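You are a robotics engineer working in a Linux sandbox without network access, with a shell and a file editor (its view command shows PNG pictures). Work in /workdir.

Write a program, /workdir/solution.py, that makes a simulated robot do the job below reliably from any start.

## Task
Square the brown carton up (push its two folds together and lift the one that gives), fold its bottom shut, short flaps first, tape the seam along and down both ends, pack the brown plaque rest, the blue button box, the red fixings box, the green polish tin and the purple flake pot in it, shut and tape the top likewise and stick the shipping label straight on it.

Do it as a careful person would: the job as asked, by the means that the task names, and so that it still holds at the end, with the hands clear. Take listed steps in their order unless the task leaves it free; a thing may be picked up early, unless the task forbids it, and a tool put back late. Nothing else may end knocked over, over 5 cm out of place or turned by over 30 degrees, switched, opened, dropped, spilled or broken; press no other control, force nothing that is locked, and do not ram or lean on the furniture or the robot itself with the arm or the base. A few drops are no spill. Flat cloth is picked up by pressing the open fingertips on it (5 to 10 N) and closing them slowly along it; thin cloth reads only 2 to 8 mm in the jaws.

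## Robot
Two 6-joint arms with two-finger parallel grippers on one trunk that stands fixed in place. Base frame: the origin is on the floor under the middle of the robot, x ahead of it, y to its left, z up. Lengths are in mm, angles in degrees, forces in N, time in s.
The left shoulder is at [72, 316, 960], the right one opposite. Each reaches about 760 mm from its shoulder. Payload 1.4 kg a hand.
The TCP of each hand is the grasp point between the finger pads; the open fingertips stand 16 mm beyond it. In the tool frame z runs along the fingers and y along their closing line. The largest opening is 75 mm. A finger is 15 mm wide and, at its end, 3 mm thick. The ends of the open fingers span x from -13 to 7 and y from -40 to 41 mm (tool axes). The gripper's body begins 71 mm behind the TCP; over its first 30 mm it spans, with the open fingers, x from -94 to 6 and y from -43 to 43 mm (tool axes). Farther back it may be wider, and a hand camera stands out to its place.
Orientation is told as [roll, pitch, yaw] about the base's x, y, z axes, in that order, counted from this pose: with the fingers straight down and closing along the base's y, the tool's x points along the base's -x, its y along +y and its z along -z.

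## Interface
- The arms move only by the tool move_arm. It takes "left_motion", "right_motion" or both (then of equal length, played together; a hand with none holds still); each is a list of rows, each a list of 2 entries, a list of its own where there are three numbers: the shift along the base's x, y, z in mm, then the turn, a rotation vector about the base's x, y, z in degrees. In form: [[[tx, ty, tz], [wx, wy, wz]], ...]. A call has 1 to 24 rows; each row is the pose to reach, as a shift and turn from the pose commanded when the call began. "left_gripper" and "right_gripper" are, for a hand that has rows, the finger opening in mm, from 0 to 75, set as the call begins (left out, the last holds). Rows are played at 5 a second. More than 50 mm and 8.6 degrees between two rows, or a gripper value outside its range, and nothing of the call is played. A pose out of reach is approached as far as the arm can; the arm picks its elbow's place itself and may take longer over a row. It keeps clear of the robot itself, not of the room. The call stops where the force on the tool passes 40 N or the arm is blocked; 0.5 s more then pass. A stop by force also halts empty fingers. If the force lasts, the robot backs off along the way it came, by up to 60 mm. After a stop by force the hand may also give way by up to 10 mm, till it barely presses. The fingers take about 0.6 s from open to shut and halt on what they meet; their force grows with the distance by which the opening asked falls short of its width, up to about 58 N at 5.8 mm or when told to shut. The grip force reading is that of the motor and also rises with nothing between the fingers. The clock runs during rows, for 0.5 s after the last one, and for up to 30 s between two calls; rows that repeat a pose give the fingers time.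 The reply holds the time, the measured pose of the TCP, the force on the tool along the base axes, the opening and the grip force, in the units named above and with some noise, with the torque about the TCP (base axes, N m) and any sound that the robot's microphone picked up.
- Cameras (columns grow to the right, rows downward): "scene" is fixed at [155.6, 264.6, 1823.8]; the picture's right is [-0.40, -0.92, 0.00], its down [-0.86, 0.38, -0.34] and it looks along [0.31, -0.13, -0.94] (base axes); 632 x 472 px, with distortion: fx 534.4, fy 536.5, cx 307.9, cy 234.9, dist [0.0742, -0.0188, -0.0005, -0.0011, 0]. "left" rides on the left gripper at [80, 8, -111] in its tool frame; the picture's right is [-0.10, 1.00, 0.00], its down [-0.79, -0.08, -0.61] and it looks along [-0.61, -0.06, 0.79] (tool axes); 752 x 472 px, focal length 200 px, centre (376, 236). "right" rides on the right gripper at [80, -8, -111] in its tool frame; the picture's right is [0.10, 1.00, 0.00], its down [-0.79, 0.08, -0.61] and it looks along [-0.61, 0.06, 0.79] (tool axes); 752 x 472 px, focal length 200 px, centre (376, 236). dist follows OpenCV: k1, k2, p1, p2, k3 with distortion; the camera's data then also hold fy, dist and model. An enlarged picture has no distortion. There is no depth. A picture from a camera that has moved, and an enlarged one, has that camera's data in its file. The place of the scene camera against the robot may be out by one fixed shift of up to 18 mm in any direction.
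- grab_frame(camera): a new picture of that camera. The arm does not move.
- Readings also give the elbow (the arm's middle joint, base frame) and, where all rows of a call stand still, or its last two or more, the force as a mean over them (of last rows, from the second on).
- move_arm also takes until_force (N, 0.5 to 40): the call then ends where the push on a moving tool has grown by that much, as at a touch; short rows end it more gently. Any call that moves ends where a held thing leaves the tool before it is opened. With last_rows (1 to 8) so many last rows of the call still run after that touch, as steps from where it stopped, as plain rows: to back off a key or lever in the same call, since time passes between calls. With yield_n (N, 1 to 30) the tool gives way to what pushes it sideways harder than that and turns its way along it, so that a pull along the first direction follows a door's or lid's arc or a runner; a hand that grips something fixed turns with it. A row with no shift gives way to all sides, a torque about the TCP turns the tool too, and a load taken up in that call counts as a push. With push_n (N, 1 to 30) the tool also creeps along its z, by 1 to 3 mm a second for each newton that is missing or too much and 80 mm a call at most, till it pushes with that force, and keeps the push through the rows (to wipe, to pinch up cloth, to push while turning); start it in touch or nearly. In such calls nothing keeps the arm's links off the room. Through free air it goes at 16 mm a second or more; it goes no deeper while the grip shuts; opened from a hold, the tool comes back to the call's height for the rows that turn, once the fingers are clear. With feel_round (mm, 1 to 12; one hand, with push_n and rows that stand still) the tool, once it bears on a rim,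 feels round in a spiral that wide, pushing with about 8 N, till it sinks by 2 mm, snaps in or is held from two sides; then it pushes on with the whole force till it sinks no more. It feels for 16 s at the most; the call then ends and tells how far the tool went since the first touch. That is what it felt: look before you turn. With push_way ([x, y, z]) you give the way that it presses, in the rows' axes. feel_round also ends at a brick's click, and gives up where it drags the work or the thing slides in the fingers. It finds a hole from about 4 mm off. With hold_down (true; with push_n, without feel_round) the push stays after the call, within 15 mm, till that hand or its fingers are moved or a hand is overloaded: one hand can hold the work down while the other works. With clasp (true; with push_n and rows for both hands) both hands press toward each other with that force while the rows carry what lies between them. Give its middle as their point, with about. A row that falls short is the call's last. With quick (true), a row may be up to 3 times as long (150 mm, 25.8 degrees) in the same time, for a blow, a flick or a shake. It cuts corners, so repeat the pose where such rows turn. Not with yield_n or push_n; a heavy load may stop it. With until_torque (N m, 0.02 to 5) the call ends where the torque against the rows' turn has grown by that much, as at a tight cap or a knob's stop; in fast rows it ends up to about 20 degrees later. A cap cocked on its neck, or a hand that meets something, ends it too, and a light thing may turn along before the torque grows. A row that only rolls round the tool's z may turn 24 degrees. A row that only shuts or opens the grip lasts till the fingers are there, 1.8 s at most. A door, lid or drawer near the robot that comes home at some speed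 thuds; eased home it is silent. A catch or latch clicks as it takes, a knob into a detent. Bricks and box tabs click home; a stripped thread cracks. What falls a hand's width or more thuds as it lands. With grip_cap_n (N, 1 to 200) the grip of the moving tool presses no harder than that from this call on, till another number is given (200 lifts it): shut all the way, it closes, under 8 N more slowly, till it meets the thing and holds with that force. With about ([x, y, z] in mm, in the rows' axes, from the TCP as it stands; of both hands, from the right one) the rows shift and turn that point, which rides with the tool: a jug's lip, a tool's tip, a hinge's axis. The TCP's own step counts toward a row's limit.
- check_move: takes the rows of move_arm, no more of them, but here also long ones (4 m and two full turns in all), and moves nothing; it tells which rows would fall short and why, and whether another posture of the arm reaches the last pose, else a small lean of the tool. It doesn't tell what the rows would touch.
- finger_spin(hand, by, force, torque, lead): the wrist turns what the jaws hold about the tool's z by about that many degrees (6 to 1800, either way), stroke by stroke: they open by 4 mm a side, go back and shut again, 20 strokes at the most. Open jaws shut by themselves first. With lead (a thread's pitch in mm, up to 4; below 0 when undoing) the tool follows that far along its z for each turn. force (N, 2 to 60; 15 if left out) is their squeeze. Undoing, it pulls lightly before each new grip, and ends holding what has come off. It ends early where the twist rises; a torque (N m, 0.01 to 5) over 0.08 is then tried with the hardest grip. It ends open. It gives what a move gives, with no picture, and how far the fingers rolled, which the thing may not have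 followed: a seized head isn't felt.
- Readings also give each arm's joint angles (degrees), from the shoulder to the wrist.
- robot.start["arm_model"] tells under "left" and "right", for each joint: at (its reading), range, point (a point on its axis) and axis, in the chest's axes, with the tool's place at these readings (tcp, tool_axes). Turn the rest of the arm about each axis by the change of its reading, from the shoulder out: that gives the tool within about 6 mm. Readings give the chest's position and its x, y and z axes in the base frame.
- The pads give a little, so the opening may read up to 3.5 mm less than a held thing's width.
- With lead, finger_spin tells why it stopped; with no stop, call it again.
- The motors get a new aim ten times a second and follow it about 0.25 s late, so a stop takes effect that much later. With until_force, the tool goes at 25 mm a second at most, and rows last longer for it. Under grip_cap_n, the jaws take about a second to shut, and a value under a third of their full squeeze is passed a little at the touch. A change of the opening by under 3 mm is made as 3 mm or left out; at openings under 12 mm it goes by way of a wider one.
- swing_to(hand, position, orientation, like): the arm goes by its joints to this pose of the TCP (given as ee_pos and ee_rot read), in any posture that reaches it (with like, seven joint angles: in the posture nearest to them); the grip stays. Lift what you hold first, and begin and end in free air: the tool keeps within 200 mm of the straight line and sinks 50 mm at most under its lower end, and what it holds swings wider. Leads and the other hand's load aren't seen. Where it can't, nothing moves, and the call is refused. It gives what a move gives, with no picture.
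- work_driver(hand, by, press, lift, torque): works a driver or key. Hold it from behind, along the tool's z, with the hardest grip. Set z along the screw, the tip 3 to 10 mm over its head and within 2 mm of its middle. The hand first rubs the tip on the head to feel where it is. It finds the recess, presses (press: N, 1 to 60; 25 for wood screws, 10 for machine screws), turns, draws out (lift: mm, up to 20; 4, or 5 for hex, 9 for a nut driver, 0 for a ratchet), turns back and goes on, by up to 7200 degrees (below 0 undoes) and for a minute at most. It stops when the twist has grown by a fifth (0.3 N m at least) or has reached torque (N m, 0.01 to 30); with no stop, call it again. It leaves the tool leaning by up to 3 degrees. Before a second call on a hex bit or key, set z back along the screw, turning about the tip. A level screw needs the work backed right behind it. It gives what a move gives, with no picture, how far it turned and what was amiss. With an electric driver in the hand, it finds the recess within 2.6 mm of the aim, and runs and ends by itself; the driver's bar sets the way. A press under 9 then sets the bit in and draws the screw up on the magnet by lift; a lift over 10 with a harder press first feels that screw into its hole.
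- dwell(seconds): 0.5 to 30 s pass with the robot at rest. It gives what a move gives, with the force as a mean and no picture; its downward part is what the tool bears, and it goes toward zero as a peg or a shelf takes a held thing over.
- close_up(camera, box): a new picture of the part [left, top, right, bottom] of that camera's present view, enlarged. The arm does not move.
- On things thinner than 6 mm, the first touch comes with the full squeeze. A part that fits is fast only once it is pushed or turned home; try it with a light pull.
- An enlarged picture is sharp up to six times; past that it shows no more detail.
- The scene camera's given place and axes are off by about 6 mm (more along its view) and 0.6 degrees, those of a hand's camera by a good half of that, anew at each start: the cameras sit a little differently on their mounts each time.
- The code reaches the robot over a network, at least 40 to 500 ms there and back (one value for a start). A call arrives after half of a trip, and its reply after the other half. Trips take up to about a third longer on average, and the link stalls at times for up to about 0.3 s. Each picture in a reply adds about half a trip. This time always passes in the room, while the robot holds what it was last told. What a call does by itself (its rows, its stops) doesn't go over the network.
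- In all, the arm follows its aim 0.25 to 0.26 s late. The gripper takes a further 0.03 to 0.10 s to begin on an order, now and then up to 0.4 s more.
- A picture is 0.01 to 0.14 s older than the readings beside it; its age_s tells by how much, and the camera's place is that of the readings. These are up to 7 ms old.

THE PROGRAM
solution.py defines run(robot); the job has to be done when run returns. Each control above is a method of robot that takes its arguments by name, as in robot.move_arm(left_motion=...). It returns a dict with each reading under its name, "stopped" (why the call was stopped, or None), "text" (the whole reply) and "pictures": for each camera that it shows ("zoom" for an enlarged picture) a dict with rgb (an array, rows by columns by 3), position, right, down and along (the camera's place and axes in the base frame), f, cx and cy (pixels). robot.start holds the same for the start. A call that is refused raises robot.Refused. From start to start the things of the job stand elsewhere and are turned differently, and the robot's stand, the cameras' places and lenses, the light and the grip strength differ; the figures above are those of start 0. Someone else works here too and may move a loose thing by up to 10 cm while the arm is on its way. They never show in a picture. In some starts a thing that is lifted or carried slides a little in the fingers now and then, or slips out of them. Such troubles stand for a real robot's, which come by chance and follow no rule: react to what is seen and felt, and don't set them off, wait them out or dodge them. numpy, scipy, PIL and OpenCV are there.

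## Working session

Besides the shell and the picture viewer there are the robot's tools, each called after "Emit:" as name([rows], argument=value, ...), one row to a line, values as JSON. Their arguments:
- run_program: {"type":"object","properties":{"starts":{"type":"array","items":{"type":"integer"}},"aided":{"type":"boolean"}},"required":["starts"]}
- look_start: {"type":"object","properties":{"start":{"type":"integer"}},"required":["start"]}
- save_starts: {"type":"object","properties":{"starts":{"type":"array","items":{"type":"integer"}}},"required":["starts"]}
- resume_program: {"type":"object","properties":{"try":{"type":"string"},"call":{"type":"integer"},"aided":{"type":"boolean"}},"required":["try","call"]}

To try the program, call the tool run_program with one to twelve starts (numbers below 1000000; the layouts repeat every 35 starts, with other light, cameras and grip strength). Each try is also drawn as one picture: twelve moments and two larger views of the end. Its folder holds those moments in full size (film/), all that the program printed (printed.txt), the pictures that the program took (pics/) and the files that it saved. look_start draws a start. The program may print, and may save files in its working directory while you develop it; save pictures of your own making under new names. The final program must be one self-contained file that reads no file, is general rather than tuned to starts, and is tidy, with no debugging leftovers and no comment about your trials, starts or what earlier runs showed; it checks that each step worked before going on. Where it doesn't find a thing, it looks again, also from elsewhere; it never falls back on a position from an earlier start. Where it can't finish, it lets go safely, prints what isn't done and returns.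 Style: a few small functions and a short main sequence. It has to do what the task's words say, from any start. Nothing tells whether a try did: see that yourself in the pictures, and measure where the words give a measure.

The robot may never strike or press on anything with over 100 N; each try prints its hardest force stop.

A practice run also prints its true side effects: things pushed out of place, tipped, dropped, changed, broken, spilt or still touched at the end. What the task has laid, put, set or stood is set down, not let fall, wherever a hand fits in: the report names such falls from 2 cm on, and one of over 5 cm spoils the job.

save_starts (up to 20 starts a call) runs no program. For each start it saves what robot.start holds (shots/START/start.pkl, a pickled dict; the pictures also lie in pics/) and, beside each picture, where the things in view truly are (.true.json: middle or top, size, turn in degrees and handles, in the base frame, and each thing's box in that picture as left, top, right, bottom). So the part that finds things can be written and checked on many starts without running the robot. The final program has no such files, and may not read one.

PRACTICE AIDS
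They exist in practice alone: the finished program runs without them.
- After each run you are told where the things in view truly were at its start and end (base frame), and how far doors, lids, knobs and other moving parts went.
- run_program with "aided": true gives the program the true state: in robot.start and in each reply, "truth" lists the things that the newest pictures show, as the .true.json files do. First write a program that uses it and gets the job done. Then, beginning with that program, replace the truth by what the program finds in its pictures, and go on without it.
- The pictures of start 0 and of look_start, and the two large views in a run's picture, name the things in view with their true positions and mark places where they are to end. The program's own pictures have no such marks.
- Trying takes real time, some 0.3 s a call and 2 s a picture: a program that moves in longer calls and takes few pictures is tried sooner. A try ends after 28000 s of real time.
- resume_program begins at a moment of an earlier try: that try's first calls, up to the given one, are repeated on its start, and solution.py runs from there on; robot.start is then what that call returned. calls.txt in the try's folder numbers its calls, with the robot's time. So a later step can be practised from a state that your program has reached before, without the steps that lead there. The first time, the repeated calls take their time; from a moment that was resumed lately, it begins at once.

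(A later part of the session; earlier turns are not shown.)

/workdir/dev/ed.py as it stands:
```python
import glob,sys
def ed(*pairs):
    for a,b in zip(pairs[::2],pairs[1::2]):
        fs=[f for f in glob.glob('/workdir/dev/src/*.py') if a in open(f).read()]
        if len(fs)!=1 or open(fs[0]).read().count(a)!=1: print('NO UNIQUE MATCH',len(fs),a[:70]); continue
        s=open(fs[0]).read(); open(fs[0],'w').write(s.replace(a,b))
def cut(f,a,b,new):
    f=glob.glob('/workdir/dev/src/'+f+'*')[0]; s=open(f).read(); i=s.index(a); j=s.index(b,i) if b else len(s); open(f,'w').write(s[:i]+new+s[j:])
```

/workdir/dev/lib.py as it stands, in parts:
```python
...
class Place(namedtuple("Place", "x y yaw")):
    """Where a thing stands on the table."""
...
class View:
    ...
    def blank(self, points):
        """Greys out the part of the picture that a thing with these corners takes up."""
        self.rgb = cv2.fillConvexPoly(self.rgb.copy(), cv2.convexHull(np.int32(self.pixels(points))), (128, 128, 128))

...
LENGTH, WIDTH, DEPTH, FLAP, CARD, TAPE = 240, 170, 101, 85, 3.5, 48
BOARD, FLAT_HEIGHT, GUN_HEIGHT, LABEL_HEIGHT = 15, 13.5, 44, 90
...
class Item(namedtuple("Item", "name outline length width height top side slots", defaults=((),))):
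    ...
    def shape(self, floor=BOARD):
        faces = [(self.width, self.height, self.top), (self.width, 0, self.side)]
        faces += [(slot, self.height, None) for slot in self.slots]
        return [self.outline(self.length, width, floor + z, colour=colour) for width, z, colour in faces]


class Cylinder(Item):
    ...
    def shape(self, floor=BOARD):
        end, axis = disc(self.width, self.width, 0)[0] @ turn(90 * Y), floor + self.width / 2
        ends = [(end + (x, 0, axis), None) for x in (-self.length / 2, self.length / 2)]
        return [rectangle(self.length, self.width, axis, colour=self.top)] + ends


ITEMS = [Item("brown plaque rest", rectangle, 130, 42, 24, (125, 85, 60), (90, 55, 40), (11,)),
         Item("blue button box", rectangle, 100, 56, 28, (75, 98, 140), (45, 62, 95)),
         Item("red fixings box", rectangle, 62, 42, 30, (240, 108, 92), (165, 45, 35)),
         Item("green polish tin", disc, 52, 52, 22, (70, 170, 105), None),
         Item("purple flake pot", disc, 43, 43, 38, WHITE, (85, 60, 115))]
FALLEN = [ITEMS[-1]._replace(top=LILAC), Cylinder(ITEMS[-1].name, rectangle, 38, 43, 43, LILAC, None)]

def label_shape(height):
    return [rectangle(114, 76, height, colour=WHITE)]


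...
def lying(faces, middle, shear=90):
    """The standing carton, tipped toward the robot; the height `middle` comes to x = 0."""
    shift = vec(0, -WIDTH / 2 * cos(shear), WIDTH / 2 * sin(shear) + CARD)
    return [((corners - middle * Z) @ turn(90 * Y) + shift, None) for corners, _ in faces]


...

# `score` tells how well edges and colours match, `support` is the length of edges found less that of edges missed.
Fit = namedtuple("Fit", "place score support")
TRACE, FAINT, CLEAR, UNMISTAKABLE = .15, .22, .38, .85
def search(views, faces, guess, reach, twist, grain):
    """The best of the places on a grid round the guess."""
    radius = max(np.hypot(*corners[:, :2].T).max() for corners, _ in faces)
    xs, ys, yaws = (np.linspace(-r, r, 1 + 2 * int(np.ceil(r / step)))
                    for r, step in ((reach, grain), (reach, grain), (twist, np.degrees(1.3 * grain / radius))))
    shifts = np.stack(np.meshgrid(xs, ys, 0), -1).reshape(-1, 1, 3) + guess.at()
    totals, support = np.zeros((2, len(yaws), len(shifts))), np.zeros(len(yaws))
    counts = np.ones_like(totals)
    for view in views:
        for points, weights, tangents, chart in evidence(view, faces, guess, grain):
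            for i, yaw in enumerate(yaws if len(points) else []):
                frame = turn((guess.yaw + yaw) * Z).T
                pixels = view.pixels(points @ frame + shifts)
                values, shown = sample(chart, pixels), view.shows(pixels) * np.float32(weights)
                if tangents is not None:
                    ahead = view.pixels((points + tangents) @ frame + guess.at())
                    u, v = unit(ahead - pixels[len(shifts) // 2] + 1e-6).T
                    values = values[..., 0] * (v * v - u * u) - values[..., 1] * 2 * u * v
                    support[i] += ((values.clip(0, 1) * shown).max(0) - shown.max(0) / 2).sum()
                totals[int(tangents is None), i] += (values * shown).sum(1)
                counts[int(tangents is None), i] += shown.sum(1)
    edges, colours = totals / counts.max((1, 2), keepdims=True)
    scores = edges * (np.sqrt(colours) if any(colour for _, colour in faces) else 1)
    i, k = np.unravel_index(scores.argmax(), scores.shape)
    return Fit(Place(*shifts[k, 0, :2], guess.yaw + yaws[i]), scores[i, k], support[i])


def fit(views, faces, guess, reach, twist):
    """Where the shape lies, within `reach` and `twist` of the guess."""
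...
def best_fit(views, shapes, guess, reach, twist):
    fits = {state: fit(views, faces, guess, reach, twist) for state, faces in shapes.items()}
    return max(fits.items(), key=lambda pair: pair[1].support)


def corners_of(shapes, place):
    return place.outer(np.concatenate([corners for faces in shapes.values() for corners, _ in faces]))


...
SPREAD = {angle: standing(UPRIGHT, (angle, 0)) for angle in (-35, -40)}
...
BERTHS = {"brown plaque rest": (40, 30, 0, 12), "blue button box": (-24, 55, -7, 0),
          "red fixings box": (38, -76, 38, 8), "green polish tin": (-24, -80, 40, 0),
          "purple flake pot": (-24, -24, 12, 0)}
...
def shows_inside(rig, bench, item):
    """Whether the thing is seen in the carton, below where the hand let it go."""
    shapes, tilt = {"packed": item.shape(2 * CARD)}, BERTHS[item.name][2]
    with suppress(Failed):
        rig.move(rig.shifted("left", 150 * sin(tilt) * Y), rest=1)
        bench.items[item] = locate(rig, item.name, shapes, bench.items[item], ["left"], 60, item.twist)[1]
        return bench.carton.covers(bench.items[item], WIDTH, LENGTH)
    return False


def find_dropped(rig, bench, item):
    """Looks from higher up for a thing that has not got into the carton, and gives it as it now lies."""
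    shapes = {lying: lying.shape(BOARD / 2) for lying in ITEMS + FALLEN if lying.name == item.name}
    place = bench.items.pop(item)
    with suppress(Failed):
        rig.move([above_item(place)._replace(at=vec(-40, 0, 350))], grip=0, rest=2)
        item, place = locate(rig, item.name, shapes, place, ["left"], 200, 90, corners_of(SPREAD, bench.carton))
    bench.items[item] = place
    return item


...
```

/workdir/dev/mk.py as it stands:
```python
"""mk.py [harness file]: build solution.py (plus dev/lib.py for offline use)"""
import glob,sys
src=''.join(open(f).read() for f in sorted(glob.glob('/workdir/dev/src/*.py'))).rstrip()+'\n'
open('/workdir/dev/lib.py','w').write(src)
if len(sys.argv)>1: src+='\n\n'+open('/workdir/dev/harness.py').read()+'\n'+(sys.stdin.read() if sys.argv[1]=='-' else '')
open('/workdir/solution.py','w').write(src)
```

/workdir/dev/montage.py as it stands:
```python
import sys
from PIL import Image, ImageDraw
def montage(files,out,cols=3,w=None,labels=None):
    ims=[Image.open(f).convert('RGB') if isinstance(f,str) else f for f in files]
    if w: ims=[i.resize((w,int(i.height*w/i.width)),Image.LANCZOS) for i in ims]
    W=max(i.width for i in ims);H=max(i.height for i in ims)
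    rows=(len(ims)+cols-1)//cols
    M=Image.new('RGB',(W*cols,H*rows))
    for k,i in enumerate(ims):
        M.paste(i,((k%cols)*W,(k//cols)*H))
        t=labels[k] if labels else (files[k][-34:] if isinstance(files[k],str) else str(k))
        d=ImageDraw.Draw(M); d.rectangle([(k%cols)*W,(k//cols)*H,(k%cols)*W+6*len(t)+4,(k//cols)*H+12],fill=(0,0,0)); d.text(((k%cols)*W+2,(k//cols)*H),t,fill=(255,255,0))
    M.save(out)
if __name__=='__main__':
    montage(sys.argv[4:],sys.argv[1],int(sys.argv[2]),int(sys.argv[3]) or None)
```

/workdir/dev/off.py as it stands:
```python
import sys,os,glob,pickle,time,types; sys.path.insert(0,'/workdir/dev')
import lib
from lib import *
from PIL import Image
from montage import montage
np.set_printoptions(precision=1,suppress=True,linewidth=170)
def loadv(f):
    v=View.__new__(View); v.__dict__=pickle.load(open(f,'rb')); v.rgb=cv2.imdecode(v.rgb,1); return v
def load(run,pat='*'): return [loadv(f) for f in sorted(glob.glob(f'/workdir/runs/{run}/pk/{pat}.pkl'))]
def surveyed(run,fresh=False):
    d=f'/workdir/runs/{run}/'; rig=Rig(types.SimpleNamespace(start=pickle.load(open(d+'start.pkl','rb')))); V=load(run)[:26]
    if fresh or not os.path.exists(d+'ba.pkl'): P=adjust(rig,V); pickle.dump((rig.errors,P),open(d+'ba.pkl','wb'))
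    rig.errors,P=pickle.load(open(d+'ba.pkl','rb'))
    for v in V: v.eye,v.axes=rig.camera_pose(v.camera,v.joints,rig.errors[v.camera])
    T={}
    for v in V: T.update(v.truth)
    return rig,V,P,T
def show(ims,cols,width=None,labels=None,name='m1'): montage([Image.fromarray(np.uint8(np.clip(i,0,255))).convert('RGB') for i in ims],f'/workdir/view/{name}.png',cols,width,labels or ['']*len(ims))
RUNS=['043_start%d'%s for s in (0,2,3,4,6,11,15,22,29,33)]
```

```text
truly, at the start (base frame, mm): brown carton middle [527.0, 125.0, 742.0], turned -90.0 degrees; brown plaque rest middle [429.0, 443.0, 767.0], turned 115.0 degrees; brown carton inside top [482.0, 125.0, 828.0], turned -90.0 degrees; blue button box middle [666.0, 504.0, 769.0], turned 115.0 degrees; red fixings box middle [553.0, 545.0, 770.0], turned 115.0 degrees; green polish tin middle [514.0, 439.0, 766.0], turned 115.0 degrees; purple flake pot middle [594.0, 448.0, 774.0], turned 115.0 degrees; shipping label middle [507.0, -417.0, 830.0], turned -90.0 degrees; label feeder middle [533.0, -417.0, 792.0], turned -90.0 degrees; packing board middle [552.0, -345.0, 747.0], turned -90.0 degrees; red tape gun middle [550.0, -260.0, 784.0], turned 0.0 degrees; brown carton right bottom flap middle [437.0, -80.0, 745.0], turned to -0.0 degrees (shut 90.0, open 0.0); brown carton back bottom flap middle [433.0, -45.0, 752.0], turned to 0.0 degrees (shut 90.0, open 0.0); order board middle [551.0, 489.0, 747.0], turned 115.0 degrees
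truly, at the end (base frame, mm): brown carton middle [474.0, -133.0, 792.0], turned -169.0 degrees; brown carton inside top [457.0, -48.0, 748.0], turned -169.0 degrees; shipping label middle [465.0, -85.0, 845.0], turned -78.0 degrees; brown carton right top flap middle [380.0, -63.0, 839.0], turned to 90.0 degrees (shut 90.0, open 0.0); brown carton front top flap middle [466.0, -91.0, 843.0], turned to 90.2 degrees (shut 90.0, open 0.0); brown carton right wall middle [337.0, -72.0, 792.0], turned to 89.9 degrees (shut 90.0, open 0.0); brown carton back top flap middle [448.0, -5.0, 843.0], turned to 90.2 degrees (shut 90.0, open 0.0); brown carton left top flap middle [534.0, -32.0, 839.0], turned to 90.0 degrees (shut 90.0, open 0.0); red tape gun middle [546.0, -259.0, 784.0], turned -3.0 degrees; label feeder middle [533.0, -417.0, 792.0], turned -90.0 degrees; brown carton front bottom flap middle [466.0, -91.0, 742.0], turned to 90.0 degrees (shut 90.0, open 0.0); brown carton back wall middle [440.0, 37.0, 792.0], turned to 90.1 degrees (shut 90.0, open 0.0); packing board middle [552.0, -345.0, 747.0], turned -90.0 degrees
truly, parts that move: brown carton right bottom flap turns from 90 (shut) to 0 (open) degrees: -0 at the start, -0 to 142.5 on the way, 89.7 at the end; brown carton back bottom flap turns from 90 (shut) to 0 (open) degrees: 0 at the start, 0 to 90.4 on the way, 90 at the end; brown carton left bottom flap turns from 90 (shut) to 0 (open) degrees: 0 at the start, 0 to 148 on the way, 89.7 at the end; brown carton left wall turns from 90 (shut) to 0 (open) degrees: 2 at the start, 2 to 122.2 on the way, 89.9 at the end; brown carton left top flap turns from 90 (shut) to 0 (open) degrees: 0 at the start, -76 to 137.2 on the way, 90 at the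 end; brown carton front bottom flap turns from 90 (shut) to 0 (open) degrees: 0 at the start, 0 to 90.3 on the way, 90 at the end; brown carton back wall turns from 90 (shut) to 0 (open) degrees: 178 at the start, 45 to 178 on the way, 90.1 at the end; brown carton right wall turns from 90 (shut) to 0 (open) degrees: 2 at the start, 2 to 135 on the way, 89.9 at the end

start 168: the program ran to its end; ended at 684 s after 303 calls; force stops 0; side effects: none; picture: runs/099_start168/film.png
truly, at the start (base frame, mm): brown carton middle [498.0, 57.0, 742.0], turned -92.0 degrees; brown plaque rest middle [539.0, 311.0, 767.0], turned 147.0 degrees; brown carton inside top [453.0, 58.0, 828.0], turned -92.0 degrees; blue button box middle [707.0, 488.0, 769.0], turned 147.0 degrees; red fixings box middle [589.0, 463.0, 770.0], turned 147.0 degrees; green polish tin middle [613.0, 352.0, 766.0], turned 147.0 degrees; purple flake pot middle [676.0, 404.0, 774.0], turned 147.0 degrees; shipping label middle [449.0, -473.0, 830.0], turned -88.0 degrees; label feeder middle [475.0, -472.0, 792.0], turned -88.0 degrees; packing board middle [491.0, -400.0, 747.0], turned -88.0 degrees; red tape gun middle [487.0, -315.0, 784.0], turned 2.0 degrees; brown carton right bottom flap middle [401.0, -145.0, 745.0], turned to -0.0 degrees (shut 90.0, open 0.0); brown carton back bottom flap middle [398.0, -110.0, 752.0], turned to 0.0 degrees (shut 90.0, open 0.0); brown carton back wall middle [492.0, -113.0, 752.0], turned to 178.0 degrees (shut 90.0, open 0.0)
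truly, at the end (base frame, mm): brown carton middle [502.0, 1.0, 792.0], turned -89.0 degrees; brown plaque rest middle [453.0, 27.0, 759.0], turned 92.0 degrees; brown carton inside top [415.0, -1.0, 748.0], turned -89.0 degrees; blue button box middle [707.0, 488.0, 769.0], turned 147.0 degrees; red fixings box middle [453.0, -78.0, 762.0], turned 91.0 degrees; green polish tin middle [392.0, -83.0, 758.0], turned 53.0 degrees; purple flake pot middle [391.0, -18.0, 762.0], turned 47.0 degrees; shipping label middle [449.0, -473.0, 830.0], turned -88.0 degrees; brown carton left top flap middle [411.0, 147.0, 872.0], turned to -41.0 degrees (shut 90.0, open 0.0); brown carton right top flap middle [418.0, -152.0, 873.0], turned to -38.8 degrees (shut 90.0, open 0.0); brown carton back top flap middle [329.0, -7.0, 886.0], turned to 1.1 degrees (shut 90.0, open 0.0); brown carton left wall middle [412.0, 119.0, 792.0], turned to 88.7 degrees (shut 90.0, open 0.0); brown carton right wall middle [417.0, -125.0, 792.0], turned to 88.7 degrees (shut 90.0, open 0.0); red tape gun middle [489.0, -316.0, 784.0], turned 1.0 degrees; brown carton front top flap middle [502.0, 1.0, 886.0], turned to -0.0 degrees (shut 90.0, open 0.0); label feeder middle [475.0, -472.0, 792.0], turned -88.0 degrees
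truly, parts that move: brown carton right bottom flap turns from 90 (shut) to 0 (open) degrees: -0 at the start, -0 to 145.4 on the way, 89.8 at the end; brown carton back bottom flap turns from 90 (shut) to 0 (open) degrees: 0 at the start, 0 to 90.3 on the way, 90 at the end; brown carton back wall turns from 90 (shut) to 0 (open) degrees: 178 at the start, 45 to 178 on the way, 91.3 at the end; brown carton back top flap turns from 90 (shut) to 0 (open) degrees: 0 at the start, -0.4 to 3.4 on the way, 1.1 at the end; brown carton right wall turns from 90 (shut) to 0 (open) degrees: 2 at the start, 2 to 135 on the way, 88.7 at the end; brown carton left bottom flap turns from 90 (shut) to 0 (open) degrees: 0 at the start, 0 to 143.7 on the way, 89.8 at the end; brown carton left wall turns from 90 (shut) to 0 (open) degrees: 2 at the start, 2 to 119.5 on the way, 88.7 at the end; brown carton front bottom flap turns from 90 (shut) to 0 (open) degrees: 0 at the start, 0 to 90.3 on the way, 90.1 at the end

start 169: the program ran to its end; ended at 1028 s after 397 calls; force stops 0; side effects: none; picture: runs/099_start169/film.png
truly, at the start (base frame, mm): brown carton middle [428.0, 80.0, 742.0], turned -85.0 degrees; brown plaque rest middle [417.0, 469.0, 767.0], turned 58.0 degrees; brown carton inside top [383.0, 76.0, 828.0], turned -85.0 degrees; blue button box middle [598.0, 305.0, 769.0], turned 58.0 degrees; red fixings box middle [570.0, 422.0, 770.0], turned 58.0 degrees; green polish tin middle [460.0, 396.0, 766.0], turned 58.0 degrees; purple flake pot middle [512.0, 334.0, 774.0], turned 58.0 degrees; shipping label middle [463.0, -480.0, 830.0], turned -92.0 degrees; label feeder middle [489.0, -481.0, 792.0], turned -92.0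 degrees; packing board middle [510.0, -410.0, 747.0], turned -92.0 degrees; red tape gun middle [511.0, -325.0, 784.0], turned -2.0 degrees; brown carton right bottom flap middle [357.0, -133.0, 745.0], turned to -0.0 degrees (shut 90.0, open 0.0); brown carton back bottom flap middle [350.0, -98.0, 752.0], turned to 0.0 degrees (shut 90.0, open 0.0); brown carton right wall middle [447.0, -125.0, 745.0], turned to 2.0 degrees (shut 90.0, open 0.0); brown carton back wall middle [444.0, -89.0, 752.0], turned to 178.0 degrees (shut 90.0, open 0.0); order board middle [522.0, 392.0, 747.0], turned 58.0 degrees
truly, at the end (base frame, mm): brown carton middle [464.0, -144.0, 792.0], turned -171.0 degrees; brown carton inside top [450.0, -59.0, 748.0], turned -171.0 degrees; blue button box middle [513.0, -22.0, 761.0], turned -173.0 degrees; shipping label middle [456.0, -99.0, 845.0], turned -81.0 degrees; brown carton right top flap middle [372.0, -71.0, 839.0], turned to 90.0 degrees (shut 90.0, open 0.0); brown carton front top flap middle [457.0, -102.0, 843.0], turned to 90.2 degrees (shut 90.0, open 0.0); brown carton right wall middle [329.0, -78.0, 792.0], turned to 89.7 degrees (shut 90.0, open 0.0); red tape gun middle [509.0, -326.0, 784.0], turned -3.0 degrees; brown carton back top flap middle [442.0, -16.0, 843.0], turned to 90.1 degrees (shut 90.0, open 0.0); label feeder middle [489.0, -481.0, 792.0], turned -92.0 degrees; brown carton back wall middle [435.0, 27.0, 792.0], turned to 90.3 degrees (shut 90.0, open 0.0); brown carton left top flap middle [527.0, -46.0, 839.0], turned to 90.0 degrees (shut 90.0, open 0.0); packing board middle [510.0, -410.0, 747.0], turned -92.0 degrees; order board middle [522.0, 392.0, 747.0], turned 58.0 degrees; brown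 carton front bottom flap middle [457.0, -102.0, 742.0], turned to 90.0 degrees (shut 90.0, open 0.0)
truly, parts that move: brown carton right bottom flap turns from 90 (shut) to 0 (open) degrees: -0 at the start, -0 to 144 on the way, 89.7 at the end; brown carton back bottom flap turns from 90 (shut) to 0 (open) degrees: 0 at the start, 0 to 90.3 on the way, 90 at the end; brown carton right wall turns from 90 (shut) to 0 (open) degrees: 2 at the start, 2 to 135 on the way, 89.7 at the end; brown carton back wall turns from 90 (shut) to 0 (open) degrees: 178 at the start, 45 to 178 on the way, 90.3 at the end; brown carton left top flap turns from 90 (shut) to 0 (open) degrees: 0 at the start, -75.8 to 137.2 on the way, 90 at the end; brown carton left wall turns from 90 (shut) to 0 (open) degrees: 2 at the start, 2 to 119.2 on the way, 89.7 at the end; brown carton right top flap turns from 90 (shut) to 0 (open) degrees: -0 at the start, -73.9 to 135.2 on the way, 90 at the end; brown carton left bottom flap turns from 90 (shut) to 0 (open) degrees: 0 at the start, 0 to 145.7 on the way, 89.7 at the end
```

```bash
cd /workdir; ./L 'EXC|Giving|Backing|leant|thud|INSIDE.*False|TAPED.*False' | cut -c1-190; for s in 159 168; do echo == $s; grep -B22 'Giving' runs/099_start$s/log.txt | cut -c1-150; done
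```

```text
## 099_start158
## 099_start159
  INSIDE 243 False
Giving up: the purple flake pot is not to be seen. Not done: pack it, shut and tape its top, label it.
EXC failed ['pack:1458', 'pack_item:1636', 'pack_item:1440', 'g:1602', 'take_item:1380', 'home_in:827', 'locate:820']
## 099_start160
## 099_start161
## 099_start162
Backing off: stopped in row 7 (right hand): the held thing left the tool; the commanded pose is now the measured one
Backing off: stopped in row 6 (right hand): the held thing left the tool; the commanded pose is now the measured one
## 099_start163
  NOTE 254 ['heard: thud', 'stopped in row 6 (left hand): the held thing left the tool; the commanded pose is now the measured one']
Backing off: stopped in row 6 (left hand): the held thing left the tool; the commanded pose is now the measured one
  INSIDE 258 False
Backing off: stopped in row 6 (left hand): the held thing left the tool; the commanded pose is now the measured one
  INSIDE 277 False
## 099_start164
## 099_start165
Backing off: stopped in row 6 (left hand): the held thing left the tool; the commanded pose is now the measured one
  INSIDE 283 False
## 099_start166
## 099_start167
Backing off: stopped in row 3 (left hand): the held thing left the tool; the commanded pose is now the measured one
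  INSIDE 258 False
## 099_start168
  INSIDE 284 False
Giving up: the purple flake pot is not to be seen. Not done: pack it, shut and tape its top, label it.
EXC failed ['pack:1458', 'pack_item:1636', 'pack_item:1440', 'g:1602', 'take_item:1380', 'home_in:827', 'locate:820']
## 099_start169
03:55:39
== 159
    . 238 t516 shows_inside:1418 l [410 -66 246] e[ 1 -2 -1] F[ 0  1 -2] w52
SEE 239 t516 purple flake pot packed [399.4 -89.1 -48.4] off [-11.2  11.8   0. ] s0.27 cpu0
    . 240 t518 locate:815 l [380 -66 296] e[ 1 -3 -1] F[ 3 -3  3] w52
SEE 241 t518 purple flake pot packed [398.7 -89.1 -48.4] off [-11.8  11.8   0. ] s0.30 cpu0
    . 242 t520 locate:815 l [446 -61 314] e[-2  3 -3] F[-1  1 -2] w52
SEE 243 t520 purple flake pot packed [398.9 -89.2 -48.4] off [-11.7  11.7   0. ] s0.30 cpu0
  INSIDE 243 False
    . 244 t523 stand_back:599 l [333 198 371] e[3 2 1] F[ 1 -1  2] w52 r [ 329 -343  369] e[-1  1 -1] F[1 1 0] w0
SEE 247 t523 carton -40 [420.  -69.7   3.2] off [0.7 0.7 0. ] s0.79 cpu2
    . 248 t527 find_dropped:1429 l [ 409 -103   32] e[-2 -2  2] F[-1  1 -1] w0
SEE 249 t527 purple flake pot ('Cylinder', (150, 100, 185)) [ 366.8 -228.6   17.7] off [ -43.8 -127.7   66.1] s0.16 cpu4
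    . 250 t532 locate:815 l [ 380 -110   85] e[-1 -9  5] F[-1  2 -3] w0
SEE 251 t532 purple flake pot ('Item', (150, 100, 185)) [ 238.9 -349.8   21.2] off [-171.7 -248.9   69.6] s0.07 cpu5
    . 252 t539 locate:815 l [ 456 -100  103] e[5 1 3] F[-2  1 -2] w0
SEE 253 t539 purple flake pot ('Item', (238, 234, 230)) [728.4  11.1  -0.5] off [317.8 112.   47.9] s0.26 cpu7
== 253 t539 real 864 take_item
    . 254 t548 home_in:826 l [406 -98  30] e[-5  3  0] F[ 1 -1  1] w67
SEE 255 t548 purple flake pot at rest [ 352.5 -157.   -48.4] off [-58.  -56.1   0. ] s0.05 cpu0
    . 256 t550 locate:815 l [ 380 -105   78] e[-1 -4 -2] F[-1  0 -2] w67
SEE 257 t550 purple flake pot at rest [ 348.2 -120.6  -48.4] off [-62.3 -19.7   0. ] s0.06 cpu0
    . 258 t551 locate:815 l [ 455 -102  103] e[ 5 -1  3] F[-4  4 -3] w67
SEE 259 t551 purple flake pot at rest [ 360.3 -192.   -48.4] off [-50.3 -91.1   0. ] s0.07 cpu0
Giving up: the purple flake pot is not to be seen. Not done: pack it, shut and tape its top, label it.
== 168
    . 279 t638 shows_inside:1418 l [412  10 243] e[ 1 -1 -4] F[ 3 -3  2] w52
SEE 280 t638 purple flake pot packed [399.9 -11.1 -24.2] off [-13.3  12.7   0. ] s0.27 cpu0
    . 281 t640 locate:815 l [383  10 295] e[ 2 -1 -2] F[ 3 -2  3] w52
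SEE 282 t640 purple flake pot packed [398.3 -11.9 -24.2] off [-14.8  11.8   0. ] s0.33 cpu0
    . 283 t642 locate:815 l [448  13 317] e[-4  2  0] F[-4  3 -4] w52
SEE 284 t642 purple flake pot packed [400.  -12.1 -24.2] off [-13.2  11.7   0. ] s0.36 cpu0
  INSIDE 284 False
    . 285 t645 stand_back:599 l [334 273 370] e[4 3 0] F[2 0 2] w52 r [ 331 -272  371] e[ 1 -2  1] F[0 0 0] w0
SEE 288 t645 carton -40 [422.4   2.7   1.9] off [ 0.  -1.3  0. ] s0.81 cpu2
    . 289 t650 find_dropped:1429 l [414 -30  33] e[ 1 -7  3] F[-2  1 -1] w0
SEE 290 t650 purple flake pot ('Item', (238, 234, 230)) [ 337.9 -193.3  -82.6] off [ -75.2 -169.6  -58.4] s0.15 cpu4
    . 291 t656 locate:815 l [385 -31  82] e[ 1 -7  2] F[ 1 -1  2] w0
SEE 292 t656 purple flake pot ('Item', (238, 234, 230)) [ 326.1 -196.3  -39.2] off [ -87.1 -172.6  -15. ] s0.12 cpu6
    . 293 t663 locate:815 l [460 -23 104] e[6 1 4] F[-2  1 -3] w0
SEE 294 t663 purple flake pot ('Item', (238, 234, 230)) [733.2 107.8  39.5] off [320.  131.5  63.7] s0.41 cpu7
== 294 t663 real 981 take_item
    . 295 t674 home_in:826 l [728 106  26] e[-5 -2 -4] F[-4  1  0] w67
SEE 296 t674 purple flake pot at rest [747.4  94.5  39.5] off [ 14.2 -13.3   0. ] s0.24 cpu0
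    . 297 t676 locate:815 l [709 103  80] e[ 5 -5  0] F[ 4 -1  1] w67
SEE 298 t676 purple flake pot at rest [772.1 112.9  39.5] off [38.9  5.1  0. ] s0.30 cpu0
    . 299 t678 locate:815 l [778 109 105] e[5 1 5] F[-6  3 -1] w67
SEE 300 t678 purple flake pot at rest [798.4 -32.4  39.5] off [  65.2 -140.2    0. ] s0.30 cpu0
Giving up: the purple flake pot is not to be seen. Not done: pack it, shut and tape its top, label it.
```

```bash
cd /workdir; for f in runs/099*/log.txt; do grep -B1 HIGH $f | grep -v '^--' | paste - - | sed -E 's/SEE ([0-9]+) t[0-9]+ ([a-z]+) .* off (.*) (s[0-9.]+) cpu.*(True|False) (.*) dist (.*)/\1 \2 \4 \5 \6 d\7/' | tr -s ' ' | tr '\n' '|'; echo; done
```

```text
204 red s1.38 True [4. 6.2 0. ] d426|224 brown s1.53 True [5.2 2.9 0.7] d447|244 green s0.85 True [4.7 5.4 4.8] d489|268 purple s0.34 True [0. 0. 0.] d525|288 blue s1.38 True [8.4 6.9 0. ] d530|
203 green s0.71 True [ -2.2 -2.8 -31.1] d327|225 purple s0.51 False [ -3.3 1.3 -48.4] d342|
205 blue s1.27 True [ 2.8 -0.7 0. ] d317|229 purple s0.24 True [0. 0. 0.] d403|249 red s1.30 True [ 4.7 -0.7 0. ] d415|269 green s0.84 True [ 4.7 4. -21.4] d479|289 brown s1.40 True [6.2 5.2 0. ] d556|
210 brown s1.33 True [0.5 2.9 0. ] d380|230 green s0.68 True [ 1.5 -0.8 6.9] d465|250 red s1.41 True [4. 3.5 0. ] d503|274 purple s0.31 True [0. 0. 0.] d541|294 blue s1.09 True [7.6 5.4 0.8] d608|
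298 red s1.33 True [3.7 3.7 1.2] d347|318 blue s0.97 True [1.5 2.2 0.8] d372|342 purple s0.19 True [0. 0. 0.] d432|362 green s0.78 True [ 2.8 1.5 -4.8] d458|382 brown s1.59 True [6.9 2.9 0. ] d486|
203 green s0.84 True [ 4.7 4. -38. ] d458|227 purple s0.31 True [0. 0. 0.] d472|247 brown s1.33 True [4. 4. 0.] d475|305 blue s1.42 True [7.6 0.7 2.2] d538|325 red s1.42 True [7.6 3.2 0. ] d564|
211 red s1.28 True [ 4. 4. -1.2] d551|231 brown s1.43 True [16.9 0.7 0.7] d581|251 green s0.75 True [ 5.6 0. 26.2] d624|271 blue s1.35 True [8.4 6.2 0. ] d647|291 purple s1.21 True [ 8.4 5.4 10. ] d652|
204 brown s1.29 True [1.5 2.4 0.7] d417|224 green s0.90 True [2.5 4. 0.3] d423|248 purple s0.27 True [0. 0. 0.] d458|268 red s1.34 True [6.9 2.2 0. ] d535|311 blue s1.49 True [9.1 2.2 0. ] d537|
203 brown s1.12 True [4. 1.8 0. ] d441|223 green s0.88 True [ 3.4 3.9 -6.9] d461|247 purple s0.25 True [0. 0. 0.] d507|267 red s1.34 True [ 9.7 2.2 -1.2] d574|287 blue s1.61 True [9.7 3.7 0. ] d591|
203 brown s1.18 True [3.2 3.1 0. ] d379|223 green s0.87 True [4. 2.2 9.4] d455|243 red s1.34 True [9.1 2.2 0. ] d533|293 purple s0.19 True [0. 0. 0.] d536|323 blue s1.41 True [10.9 8.2 0.8] d618|
204 brown s1.54 True [ 4. 0.7 -0.7] d483|224 red s1.45 True [ 7.6 0.8 -1.2] d557|244 green s0.92 True [ 6.2 2.2 -3.1] d558|264 purple s0.82 False [ 9.1 2.8 -24.2] d629|
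203 brown s1.01 True [2.2 2.9 0.7] d382|223 green s0.84 True [ 2.5 4. -12.8] d396|247 purple s0.28 True [0. 0. 0.] d438|267 red s1.27 True [3.7 3.7 0. ] d509|287 blue s1.54 True [5.4 2.2 0. ] d522|
```

```bash
cd /workdir/dev; python - <<'E'
from ed import *
ed('''# `score` tells how well edges and colours match, `support` is the length of edges found less that of edges missed.
Fit = namedtuple("Fit", "place score support")''','''# `score` tells how well edges and colours match. `merit` ranks one shape against another: for shapes without
# colours it is the length of edges found less that of edges missed.
Fit = namedtuple("Fit", "place score merit")''',
'''    scores = edges * (np.sqrt(colours) if any(colour for _, colour in faces) else 1)
''','''    coloured = any(colour for _, colour in faces)
    scores = edges * np.sqrt(colours) if coloured else edges
''',
'scores[i, k], support[i])','scores[i, k], scores[i, k] if coloured else support[i])',
'pair[1].support','pair[1].merit',
'''def label_shape(height):''','''def ways_to_lie(item, floor):
    return {lying: lying.shape(floor) for lying in ITEMS + FALLEN if lying.name == item.name}


def label_shape(height):''',
'''    shapes, tilt = {"packed": item.shape(2 * CARD)}, BERTHS''','''    shapes, tilt = ways_to_lie(item, 2 * CARD), BERTHS''',
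'["left"], 60, item.twist)[1]','["left"], 60, 90)[1]',
'''    shapes = {lying: lying.shape(BOARD / 2) for lying in ITEMS + FALLEN if lying.name == item.name}
    place = bench.items.pop(item)
''','''    shapes, place = ways_to_lie(item, BOARD / 2), bench.items.pop(item)
''')
E
python mk.py; cat > wb.py <<'E'
from off import *
from multiprocessing import Pool
def job(f):
    ns,shapes,guess,reach,twist,st,pl,sc,name=pickle.load(open(f,'rb'))
    if 'purple' not in name or reach not in (60,200): return
    run=f.split('/')[-3]; V=[v for n in ns for v in load(run,'%03d_*'%n)]
    if reach==200:
        prev=[g for g in sorted(glob.glob(os.path.dirname(f)+'/*.fit')) if g<f and pickle.load(open(g,'rb'))[-1]=='carton'][-1]
        for v in V: v.blank(corners_of(SPREAD,Place(*pickle.load(open(prev,'rb'))[6])))
    R=[fit(V,faces,Place(*guess),reach,90) for faces in ways_to_lie(ITEMS[-1],7).values()]
    return '%s %d %s '%(run,ns[0],'high' if reach==200 else 'in  ')+' '.join('%.2f@%3.0f'%(r.score,np.hypot(r.place.x-guess[0],r.place.y-guess[1])) for r in R)
F=sorted(glob.glob('/workdir/runs/09[489]*/pk/*.fit'))
with Pool(6) as p: print('\n'.join(sorted((r for r in p.map(job,F) if r),key=lambda r:r.split()[2])))
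E
python wb.py
```

```text
098_start148 239 high 0.34@115 0.43@115 0.80@118
099_start158 264 high 1.30@ 10 0.68@ 10 0.28@ 94
099_start159 223 high 1.14@  2 0.62@  2 0.23@ 15
099_start159 249 high 0.07@100 0.05@100 0.16@134
099_start160 225 high 1.67@  5 0.88@  5 0.22@  7
099_start161 270 high 1.00@  6 0.55@  6 0.26@ 91
099_start162 338 high 1.46@  3 0.57@  3 0.17@  4
099_start163 223 high 1.50@  6 0.75@  6 0.29@ 85
099_start164 291 high 1.24@ 11 0.81@ 11 0.66@ 19
099_start165 244 high 1.45@  4 0.71@  4 0.30@ 86
099_start166 243 high 1.32@  7 0.77@  7 0.23@  7
099_start167 289 high 1.28@  7 0.71@  7 0.26@ 10
099_start168 264 high 1.30@ 10 0.83@ 10 0.46@ 15
099_start168 290 high 0.15@186 0.05@105 0.13@ 97
099_start169 243 high 1.67@  5 0.87@  4 0.24@  7
094_start109 268 in   0.83@ 18 0.29@ 18 0.10@ 15
094_start112 269 in   0.64@ 22 0.17@ 21 0.08@ 18
094_start115 247 in   0.61@ 18 0.19@ 18 0.09@ 19
094_start116 215 in   0.75@ 13 0.27@ 13 0.13@ 13
094_start119 295 in   0.66@ 18 0.21@ 18 0.11@ 14
094_start124 240 in   0.66@ 17 0.23@ 17 0.13@ 18
094_start131 251 in   0.64@ 19 0.18@ 19 0.09@ 20
094_start132 271 in   0.65@ 17 0.19@ 17 0.08@ 14
094_start137 216 in   0.58@ 14 0.16@ 14 0.08@ 12
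094_start138 234 in   0.67@ 18 0.25@ 18 0.13@ 15
094_start139 337 in   0.62@ 18 0.20@ 18 0.12@ 18
094_start140 260 in   0.73@ 21 0.20@ 21 0.10@ 19
098_start148 253 in   0.21@ 10 0.31@ 11 0.52@ 14
099_start158 282 in   0.66@ 23 0.18@ 23 0.07@ 20
099_start159 239 in   0.80@ 17 0.27@ 16 0.13@ 11
099_start160 243 in   0.77@ 17 0.23@ 17 0.10@ 14
099_start161 288 in   0.73@ 18 0.22@ 18 0.09@ 17
099_start162 356 in   0.67@ 18 0.18@ 19 0.10@ 19
099_start163 241 in   0.61@ 13 0.17@ 13 0.08@ 15
099_start164 317 in   0.69@ 24 0.25@ 24 0.20@ 65
099_start165 262 in   0.72@ 15 0.22@ 15 0.09@ 13
099_start166 261 in   0.62@ 16 0.22@ 16 0.10@ 18
099_start167 317 in   0.69@ 17 0.19@ 17 0.08@ 17
099_start168 280 in   0.90@ 18 0.27@ 18 0.09@ 13
099_start169 261 in   0.61@ 15 0.18@ 15 0.09@ 18
```

```bash
cd /workdir/dev; python mk.py; cp -r src src_bak_100; cp ../solution.py solution_100.py; cd ..; awk 'length>120' solution.py; python -m pyflakes solution.py 2>&1 | head; python -c "import solution"; grep -nE "open\(|pickle|truth|import os|import sys" solution.py; diff dev/solution_096.py solution.py
```

```text
python3.13: No module named pyflakes
625c625
< WHITE, DARK, RED, ORANGE = (238, 234, 230), (75, 72, 72), (215, 60, 45), (205, 120, 45)
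---
> WHITE, DARK, RED, ORANGE, LILAC = (238, 234, 230), (75, 72, 72), (215, 60, 45), (205, 120, 45), (150, 100, 185)
647a648,656
> class Cylinder(Item):
>     """A round thing that lies on its side."""
> 
>     def shape(self, floor=BOARD):
>         end, axis = disc(self.width, self.width, 0)[0] @ turn(90 * Y), floor + self.width / 2
>         ends = [(end + (x, 0, axis), None) for x in (-self.length / 2, self.length / 2)]
>         return [rectangle(self.length, self.width, axis, colour=self.top)] + ends
> 
> 
652a662,666
> FALLEN = [ITEMS[-1]._replace(top=LILAC), Cylinder(ITEMS[-1].name, rectangle, 38, 43, 43, LILAC, None)]
> 
> 
> def ways_to_lie(item, floor):
>     return {lying: lying.shape(floor) for lying in ITEMS + FALLEN if lying.name == item.name}
740,741c754,756
< # `score` tells how well edges and colours match, `support` is the length of edges found less that of edges missed.
< Fit = namedtuple("Fit", "place score support")
---
> # `score` tells how well edges and colours match. `merit` ranks one shape against another: for shapes without
> # colours it is the length of edges found less that of edges missed.
> Fit = namedtuple("Fit", "place score merit")
767c782,783
<     scores = edges * (np.sqrt(colours) if any(colour for _, colour in faces) else 1)
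---
>     coloured = any(colour for _, colour in faces)
>     scores = edges * np.sqrt(colours) if coloured else edges
769c785
<     return Fit(Place(*shifts[k, 0, :2], guess.yaw + yaws[i]), scores[i, k], support[i])
---
>     return Fit(Place(*shifts[k, 0, :2], guess.yaw + yaws[i]), scores[i, k], scores[i, k] if coloured else support[i])
784c800
<     return max(fits.items(), key=lambda pair: pair[1].support)
---
>     return max(fits.items(), key=lambda pair: pair[1].merit)
1291c1307,1309
< BERTHS = dict(zip(ITEMS, [(40, 30, 0, 12), (-24, 55, -7, 0), (38, -76, 38, 8), (-24, -80, 40, 0), (-24, -24, 12, 0)]))
---
> BERTHS = {"brown plaque rest": (40, 30, 0, 12), "blue button box": (-24, 55, -7, 0),
>           "red fixings box": (38, -76, 38, 8), "green polish tin": (-24, -80, 40, 0),
>           "purple flake pot": (-24, -24, 12, 0)}
1332c1350
<     for tilt in sorted(range(-6, 52, 3), key=lambda tilt: abs(tilt - BERTHS[item][2])):
---
>     for tilt in sorted(range(-6, 52, 3), key=lambda tilt: abs(tilt - BERTHS[item.name][2])):
1393c1411
<     x, y, tilt, lean = BERTHS[item]
---
>     x, y, tilt, lean = BERTHS[item.name]
1404c1422
<     shapes, tilt = {"packed": item.shape(2 * CARD)}, BERTHS[item][2]
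---
>     shapes, tilt = ways_to_lie(item, 2 * CARD), BERTHS[item.name][2]
1407c1425
<         bench.items[item] = locate(rig, item.name, shapes, bench.items[item], ["left"], 60, item.twist)[1]
---
>         bench.items[item] = locate(rig, item.name, shapes, bench.items[item], ["left"], 60, 90)[1]
1411a1430,1439
> def find_dropped(rig, bench, item):
>     """Looks from higher up for a thing that has not got into the carton, and gives it as it now lies."""
>     shapes, place = ways_to_lie(item, BOARD / 2), bench.items.pop(item)
>     with suppress(Failed):
>         rig.move([above_item(place)._replace(at=vec(-40, 0, 350))], grip=0, rest=2)
>         item, place = locate(rig, item.name, shapes, place, ["left"], 200, 90, corners_of(SPREAD, bench.carton))
>     bench.items[item] = place
>     return item
> 
> 
1425a1454,1455
>         if not rig.holds("left"):
>             item = find_dropped(rig, bench, item)
```

Emit:
run_program(starts=[170,171,172,173,174,175,176,177,178,179,194,203])

```text
start 170: the program ran to its end; ended at 833 s after 383 calls; force stops 0; side effects: none; picture: runs/100_start170/film.png
truly, at the start (base frame, mm): brown plaque rest middle [627.0, 360.0, 767.0], turned -135.0 degrees; brown carton inside top [371.0, 133.0, 828.0], turned -101.0 degrees; blue button box middle [489.0, 561.0, 769.0], turned -135.0 degrees; red fixings box middle [489.0, 441.0, 770.0], turned -135.0 degrees; green polish tin middle [602.0, 441.0, 766.0], turned -135.0 degrees; purple flake pot middle [565.0, 513.0, 774.0], turned -135.0 degrees; shipping label middle [393.0, -410.0, 830.0], turned -91.0 degrees; brown carton back bottom flap middle [290.0, -25.0, 752.0], turned to 0.0 degrees (shut 90.0, open 0.0); brown carton right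 bottom flap middle [287.0, -60.0, 745.0], turned to -0.0 degrees (shut 90.0, open 0.0); brown carton back wall middle [382.0, -43.0, 752.0], turned to 178.0 degrees (shut 90.0, open 0.0); brown carton right wall middle [375.0, -77.0, 745.0], turned to 2.0 degrees (shut 90.0, open 0.0); brown carton front bottom flap middle [323.0, 142.0, 742.0], turned to 0.0 degrees (shut 90.0, open 0.0); brown carton back top flap middle [474.0, -61.0, 752.0], turned to 0.0 degrees (shut 90.0, open 0.0); brown carton left bottom flap middle [334.0, 176.0, 749.0], turned to 0.0 degrees (shut 90.0, open 0.0); brown carton right top flap middle [464.0, -95.0, 745.0], turned to -0.0 degrees (shut 90.0, open 0.0); brown carton left wall middle [422.0, 158.0, 749.0], turned to 2.0 degrees (shut 90.0, open 0.0)
truly, at the end (base frame, mm): brown carton middle [475.0, -111.0, 792.0], turned -166.0 degrees; brown carton inside top [454.0, -27.0, 748.0], turned -166.0 degrees; shipping label middle [461.0, -64.0, 845.0], turned -75.0 degrees; brown carton right top flap middle [377.0, -47.0, 839.0], turned to 90.0 degrees (shut 90.0, open 0.0); brown carton front top flap middle [464.0, -69.0, 843.0], turned to 90.2 degrees (shut 90.0, open 0.0); red tape gun middle [436.0, -254.0, 784.0], turned -2.0 degrees; label feeder middle [419.0, -410.0, 792.0], turned -91.0 degrees; brown carton right wall middle [335.0, -57.0, 792.0], turned to 89.8 degrees (shut 90.0, open 0.0); packing board middle [439.0, -338.0, 747.0], turned -91.0 degrees; brown carton back top flap middle [442.0, 15.0, 843.0], turned to 90.2 degrees (shut 90.0, open 0.0); brown carton left top flap middle [529.0, -8.0, 839.0], turned to 90.0 degrees (shut 90.0, open 0.0); brown carton back wall middle [431.0, 57.0, 792.0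], turned to 90.2 degrees (shut 90.0, open 0.0); brown carton front bottom flap middle [464.0, -69.0, 742.0], turned to 90.0 degrees (shut 90.0, open 0.0)
truly, parts that move: brown carton back bottom flap turns from 90 (shut) to 0 (open) degrees: 0 at the start, 0 to 90.3 on the way, 90 at the end; brown carton right bottom flap turns from 90 (shut) to 0 (open) degrees: -0 at the start, -0 to 145.8 on the way, 89.7 at the end; brown carton back wall turns from 90 (shut) to 0 (open) degrees: 178 at the start, 45 to 178 on the way, 90.2 at the end; brown carton right wall turns from 90 (shut) to 0 (open) degrees: 2 at the start, 2 to 135 on the way, 89.8 at the end; brown carton front bottom flap turns from 90 (shut) to 0 (open) degrees: 0 at the start, 0 to 90.3 on the way, 90 at the end; brown carton back top flap turns from 90 (shut) to 0 (open) degrees: 0 at the start, -0.6 to 90.3 on the way, 90.2 at the end; brown carton left bottom flap turns from 90 (shut) to 0 (open) degrees: 0 at the start, 0 to 142.8 on the way, 89.7 at the end; brown carton right top flap turns from 90 (shut) to 0 (open) degrees: -0 at the start, -72.3 to 135.2 on the way, 90 at the end
The carton is packed, taped and labelled.

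start 171: the program ran to its end; ended at 800 s after 383 calls; force stops 0; side effects: none; picture: runs/100_start171/film.png
truly, at the start (base frame, mm): brown carton middle [346.0, 83.0, 742.0], turned -93.0 degrees; brown plaque rest middle [409.0, 523.0, 767.0], turned 41.0 degrees; brown carton inside top [302.0, 85.0, 828.0], turned -93.0 degrees; blue button box middle [533.0, 312.0, 769.0], turned 41.0 degrees; red fixings box middle [541.0, 432.0, 770.0], turned 41.0 degrees; green polish tin middle [428.0, 440.0, 766.0], turned 41.0 degrees; purple flake pot middle [460.0, 366.0, 774.0], turned 41.0 degrees; shipping label middle [358.0, -429.0, 830.0], turned -88.0 degrees; brown carton back bottom flap middle [243.0, -82.0, 752.0], turned to 0.0 degrees (shut 90.0, open 0.0); brown carton back wall middle [337.0, -87.0, 752.0], turned to 178.0 degrees (shut 90.0, open 0.0); brown carton front bottom flap middle [252.0, 88.0, 742.0], turned to 0.0 degrees (shut 90.0, open 0.0); brown carton left bottom flap middle [258.0, 123.0, 749.0], turned to 0.0 degrees (shut 90.0, open 0.0); brown carton left wall middle [348.0, 118.0, 749.0], turned to 2.0 degrees (shut 90.0, open 0.0); order board middle [487.0, 418.0, 747.0], turned 41.0 degrees; brown carton back top flap middle [430.0, -92.0, 752.0], turned to 0.0 degrees (shut 90.0, open 0.0); brown carton front top flap middle [440.0, 77.0, 742.0], turned to 0.0 degrees (shut 90.0, open 0.0)
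truly, at the end (base frame, mm): brown carton middle [466.0, -132.0, 792.0], turned -169.0 degrees; brown carton inside top [450.0, -47.0, 748.0], turned -169.0 degrees; blue button box middle [502.0, -11.0, 761.0], turned -170.0 degrees; shipping label middle [453.0, -84.0, 845.0], turned -79.0 degrees; red tape gun middle [391.0, -273.0, 784.0], turned 0.0 degrees; brown carton right top flap middle [372.0, -62.0, 839.0], turned to 90.0 degrees (shut 90.0, open 0.0); brown carton front top flap middle [458.0, -90.0, 843.0], turned to 90.2 degrees (shut 90.0, open 0.0); label feeder middle [384.0, -428.0, 792.0], turned -88.0 degrees; brown carton right wall middle [330.0, -70.0, 792.0], turned to 89.8 degrees (shut 90.0, open 0.0); packing board middle [401.0, -355.0, 747.0], turned -88.0 degrees; brown carton back top flap middle [441.0, -4.0, 843.0], turned to 90.2 degrees (shut 90.0, open 0.0); brown carton left top flap middle [527.0, -32.0, 839.0], turned to 90.0 degrees (shut 90.0, open 0.0); order board middle [487.0, 418.0, 747.0], turned 41.0 degrees; brown carton back wall middle [433.0, 38.0, 792.0], turned to 90.2 degrees (shut 90.0, open 0.0); brown carton front bottom flap middle [458.0, -90.0, 742.0], turned to 90.0 degrees (shut 90.0, open 0.0)
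truly, parts that move: brown carton back bottom flap turns from 90 (shut) to 0 (open) degrees: 0 at the start, 0 to 90.3 on the way, 90 at the end; brown carton back wall turns from 90 (shut) to 0 (open) degrees: 178 at the start, 45 to 178 on the way, 90.2 at the end; brown carton front bottom flap turns from 90 (shut) to 0 (open) degrees: 0 at the start, 0 to 90.3 on the way, 90 at the end; brown carton left bottom flap turns from 90 (shut) to 0 (open) degrees: 0 at the start, 0 to 143.6 on the way, 89.7 at the end; brown carton left wall turns from 90 (shut) to 0 (open) degrees: 2 at the start, 2 to 135 on the way, 89.8 at the end; brown carton back top flap turns from 90 (shut) to 0 (open) degrees: 0 at the start, -0.2 to 90.3 on the way, 90.2 at the end; brown carton front top flap turns from 90 (shut) to 0 (open) degrees: 0 at the start, -6.6 to 90.3 on the way, 90.2 at the end; brown carton left top flap turns from 90 (shut) to 0 (open) degrees: 0 at the start, -73.5 to 137.2 on the way, 90 at the end
The carton is packed, taped and labelled.

start 172: the program ran to its end; ended at 818 s after 391 calls; force stops 0; side effects: none; picture: runs/100_start172/film.png
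truly, at the start (base frame, mm): brown plaque rest middle [462.0, 581.0, 767.0], turned 34.0 degrees; brown carton inside top [432.0, 125.0, 828.0], turned -90.0 degrees; blue button box middle [560.0, 357.0, 769.0], turned 34.0 degrees; red fixings box middle [582.0, 475.0, 770.0], turned 34.0 degrees; green polish tin middle [471.0, 497.0, 766.0], turned 34.0 degrees; purple flake pot middle [494.0, 419.0, 774.0], turned 34.0 degrees; shipping label middle [457.0, -417.0, 830.0], turned -90.0 degrees; brown carton back bottom flap middle [383.0, -45.0, 752.0], turned to 0.0 degrees (shut 90.0, open 0.0); brown carton right bottom flap middle [387.0, -80.0, 745.0], turned to -0.0 degrees (shut 90.0, open 0.0); brown carton front bottom flap middle [383.0, 125.0, 742.0], turned to 0.0 degrees (shut 90.0, open 0.0); brown carton back wall middle [477.0, -45.0, 752.0], turned to 178.0 degrees (shut 90.0, open 0.0); brown carton left bottom flap middle [387.0, 160.0, 749.0], turned to 0.0 degrees (shut 90.0, open 0.0); brown carton left wall middle [477.0, 160.0, 749.0], turned to 2.0 degrees (shut 90.0, open 0.0); brown carton back top flap middle [571.0, -45.0, 752.0], turned to 0.0 degrees (shut 90.0, open 0.0); red tape gun middle [500.0, -260.0, 784.0], turned 0.0 degrees; brown carton front top flap middle [571.0, 125.0, 742.0], turned to 0.0 degrees (shut 90.0, open 0.0)
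truly, at the end (base frame, mm): brown carton middle [472.0, -112.0, 792.0], turned -165.0 degrees; brown carton inside top [449.0, -29.0, 748.0], turned -165.0 degrees; shipping label middle [455.0, -64.0, 845.0], turned -73.0 degrees; brown carton right top flap middle [373.0, -49.0, 839.0], turned to 90.0 degrees (shut 90.0, open 0.0); brown carton front top flap middle [460.0, -71.0, 843.0], turned to 90.2 degrees (shut 90.0, open 0.0); brown carton right wall middle [331.0, -61.0, 792.0], turned to 89.9 degrees (shut 90.0, open 0.0); red tape gun middle [496.0, -262.0, 784.0], turned -2.0 degrees; label feeder middle [483.0, -417.0, 792.0], turned -90.0 degrees; brown carton back top flap middle [437.0, 14.0, 843.0], turned to 90.2 degrees (shut 90.0, open 0.0); packing board middle [502.0, -345.0, 747.0], turned -90.0 degrees; brown carton back wall middle [426.0, 55.0, 792.0], turned to 90.1 degrees (shut 90.0, open 0.0); brown carton left top flap middle [525.0, -8.0, 839.0], turned to 90.0 degrees (shut 90.0, open 0.0); brown carton front bottom flap middle [460.0, -71.0, 742.0], turned to 90.0 degrees (shut 90.0, open 0.0)
truly, parts that move: brown carton back bottom flap turns from 90 (shut) to 0 (open) degrees: 0 at the start, 0 to 90.3 on the way, 90 at the end; brown carton right bottom flap turns from 90 (shut) to 0 (open) degrees: -0 at the start, -0 to 147.7 on the way, 89.7 at the end; brown carton front bottom flap turns from 90 (shut) to 0 (open) degrees: 0 at the start, 0 to 90.3 on the way, 90 at the end; brown carton back wall turns from 90 (shut) to 0 (open) degrees: 178 at the start, 45 to 178 on the way, 90.1 at the end; brown carton left bottom flap turns from 90 (shut) to 0 (open) degrees: 0 at the start, 0 to 143.8 on the way, 89.7 at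 the end; brown carton left wall turns from 90 (shut) to 0 (open) degrees: 2 at the start, 2 to 135 on the way, 89.9 at the end; brown carton back top flap turns from 90 (shut) to 0 (open) degrees: 0 at the start, -0.2 to 90.3 on the way, 90.2 at the end; brown carton front top flap turns from 90 (shut) to 0 (open) degrees: 0 at the start, -8.4 to 90.3 on the way, 90.2 at the end
The carton is packed, taped and labelled.

start 173: the program ran to its end; ended at 931 s after 391 calls; force stops 0; side effects: none; picture: runs/100_start173/film.png
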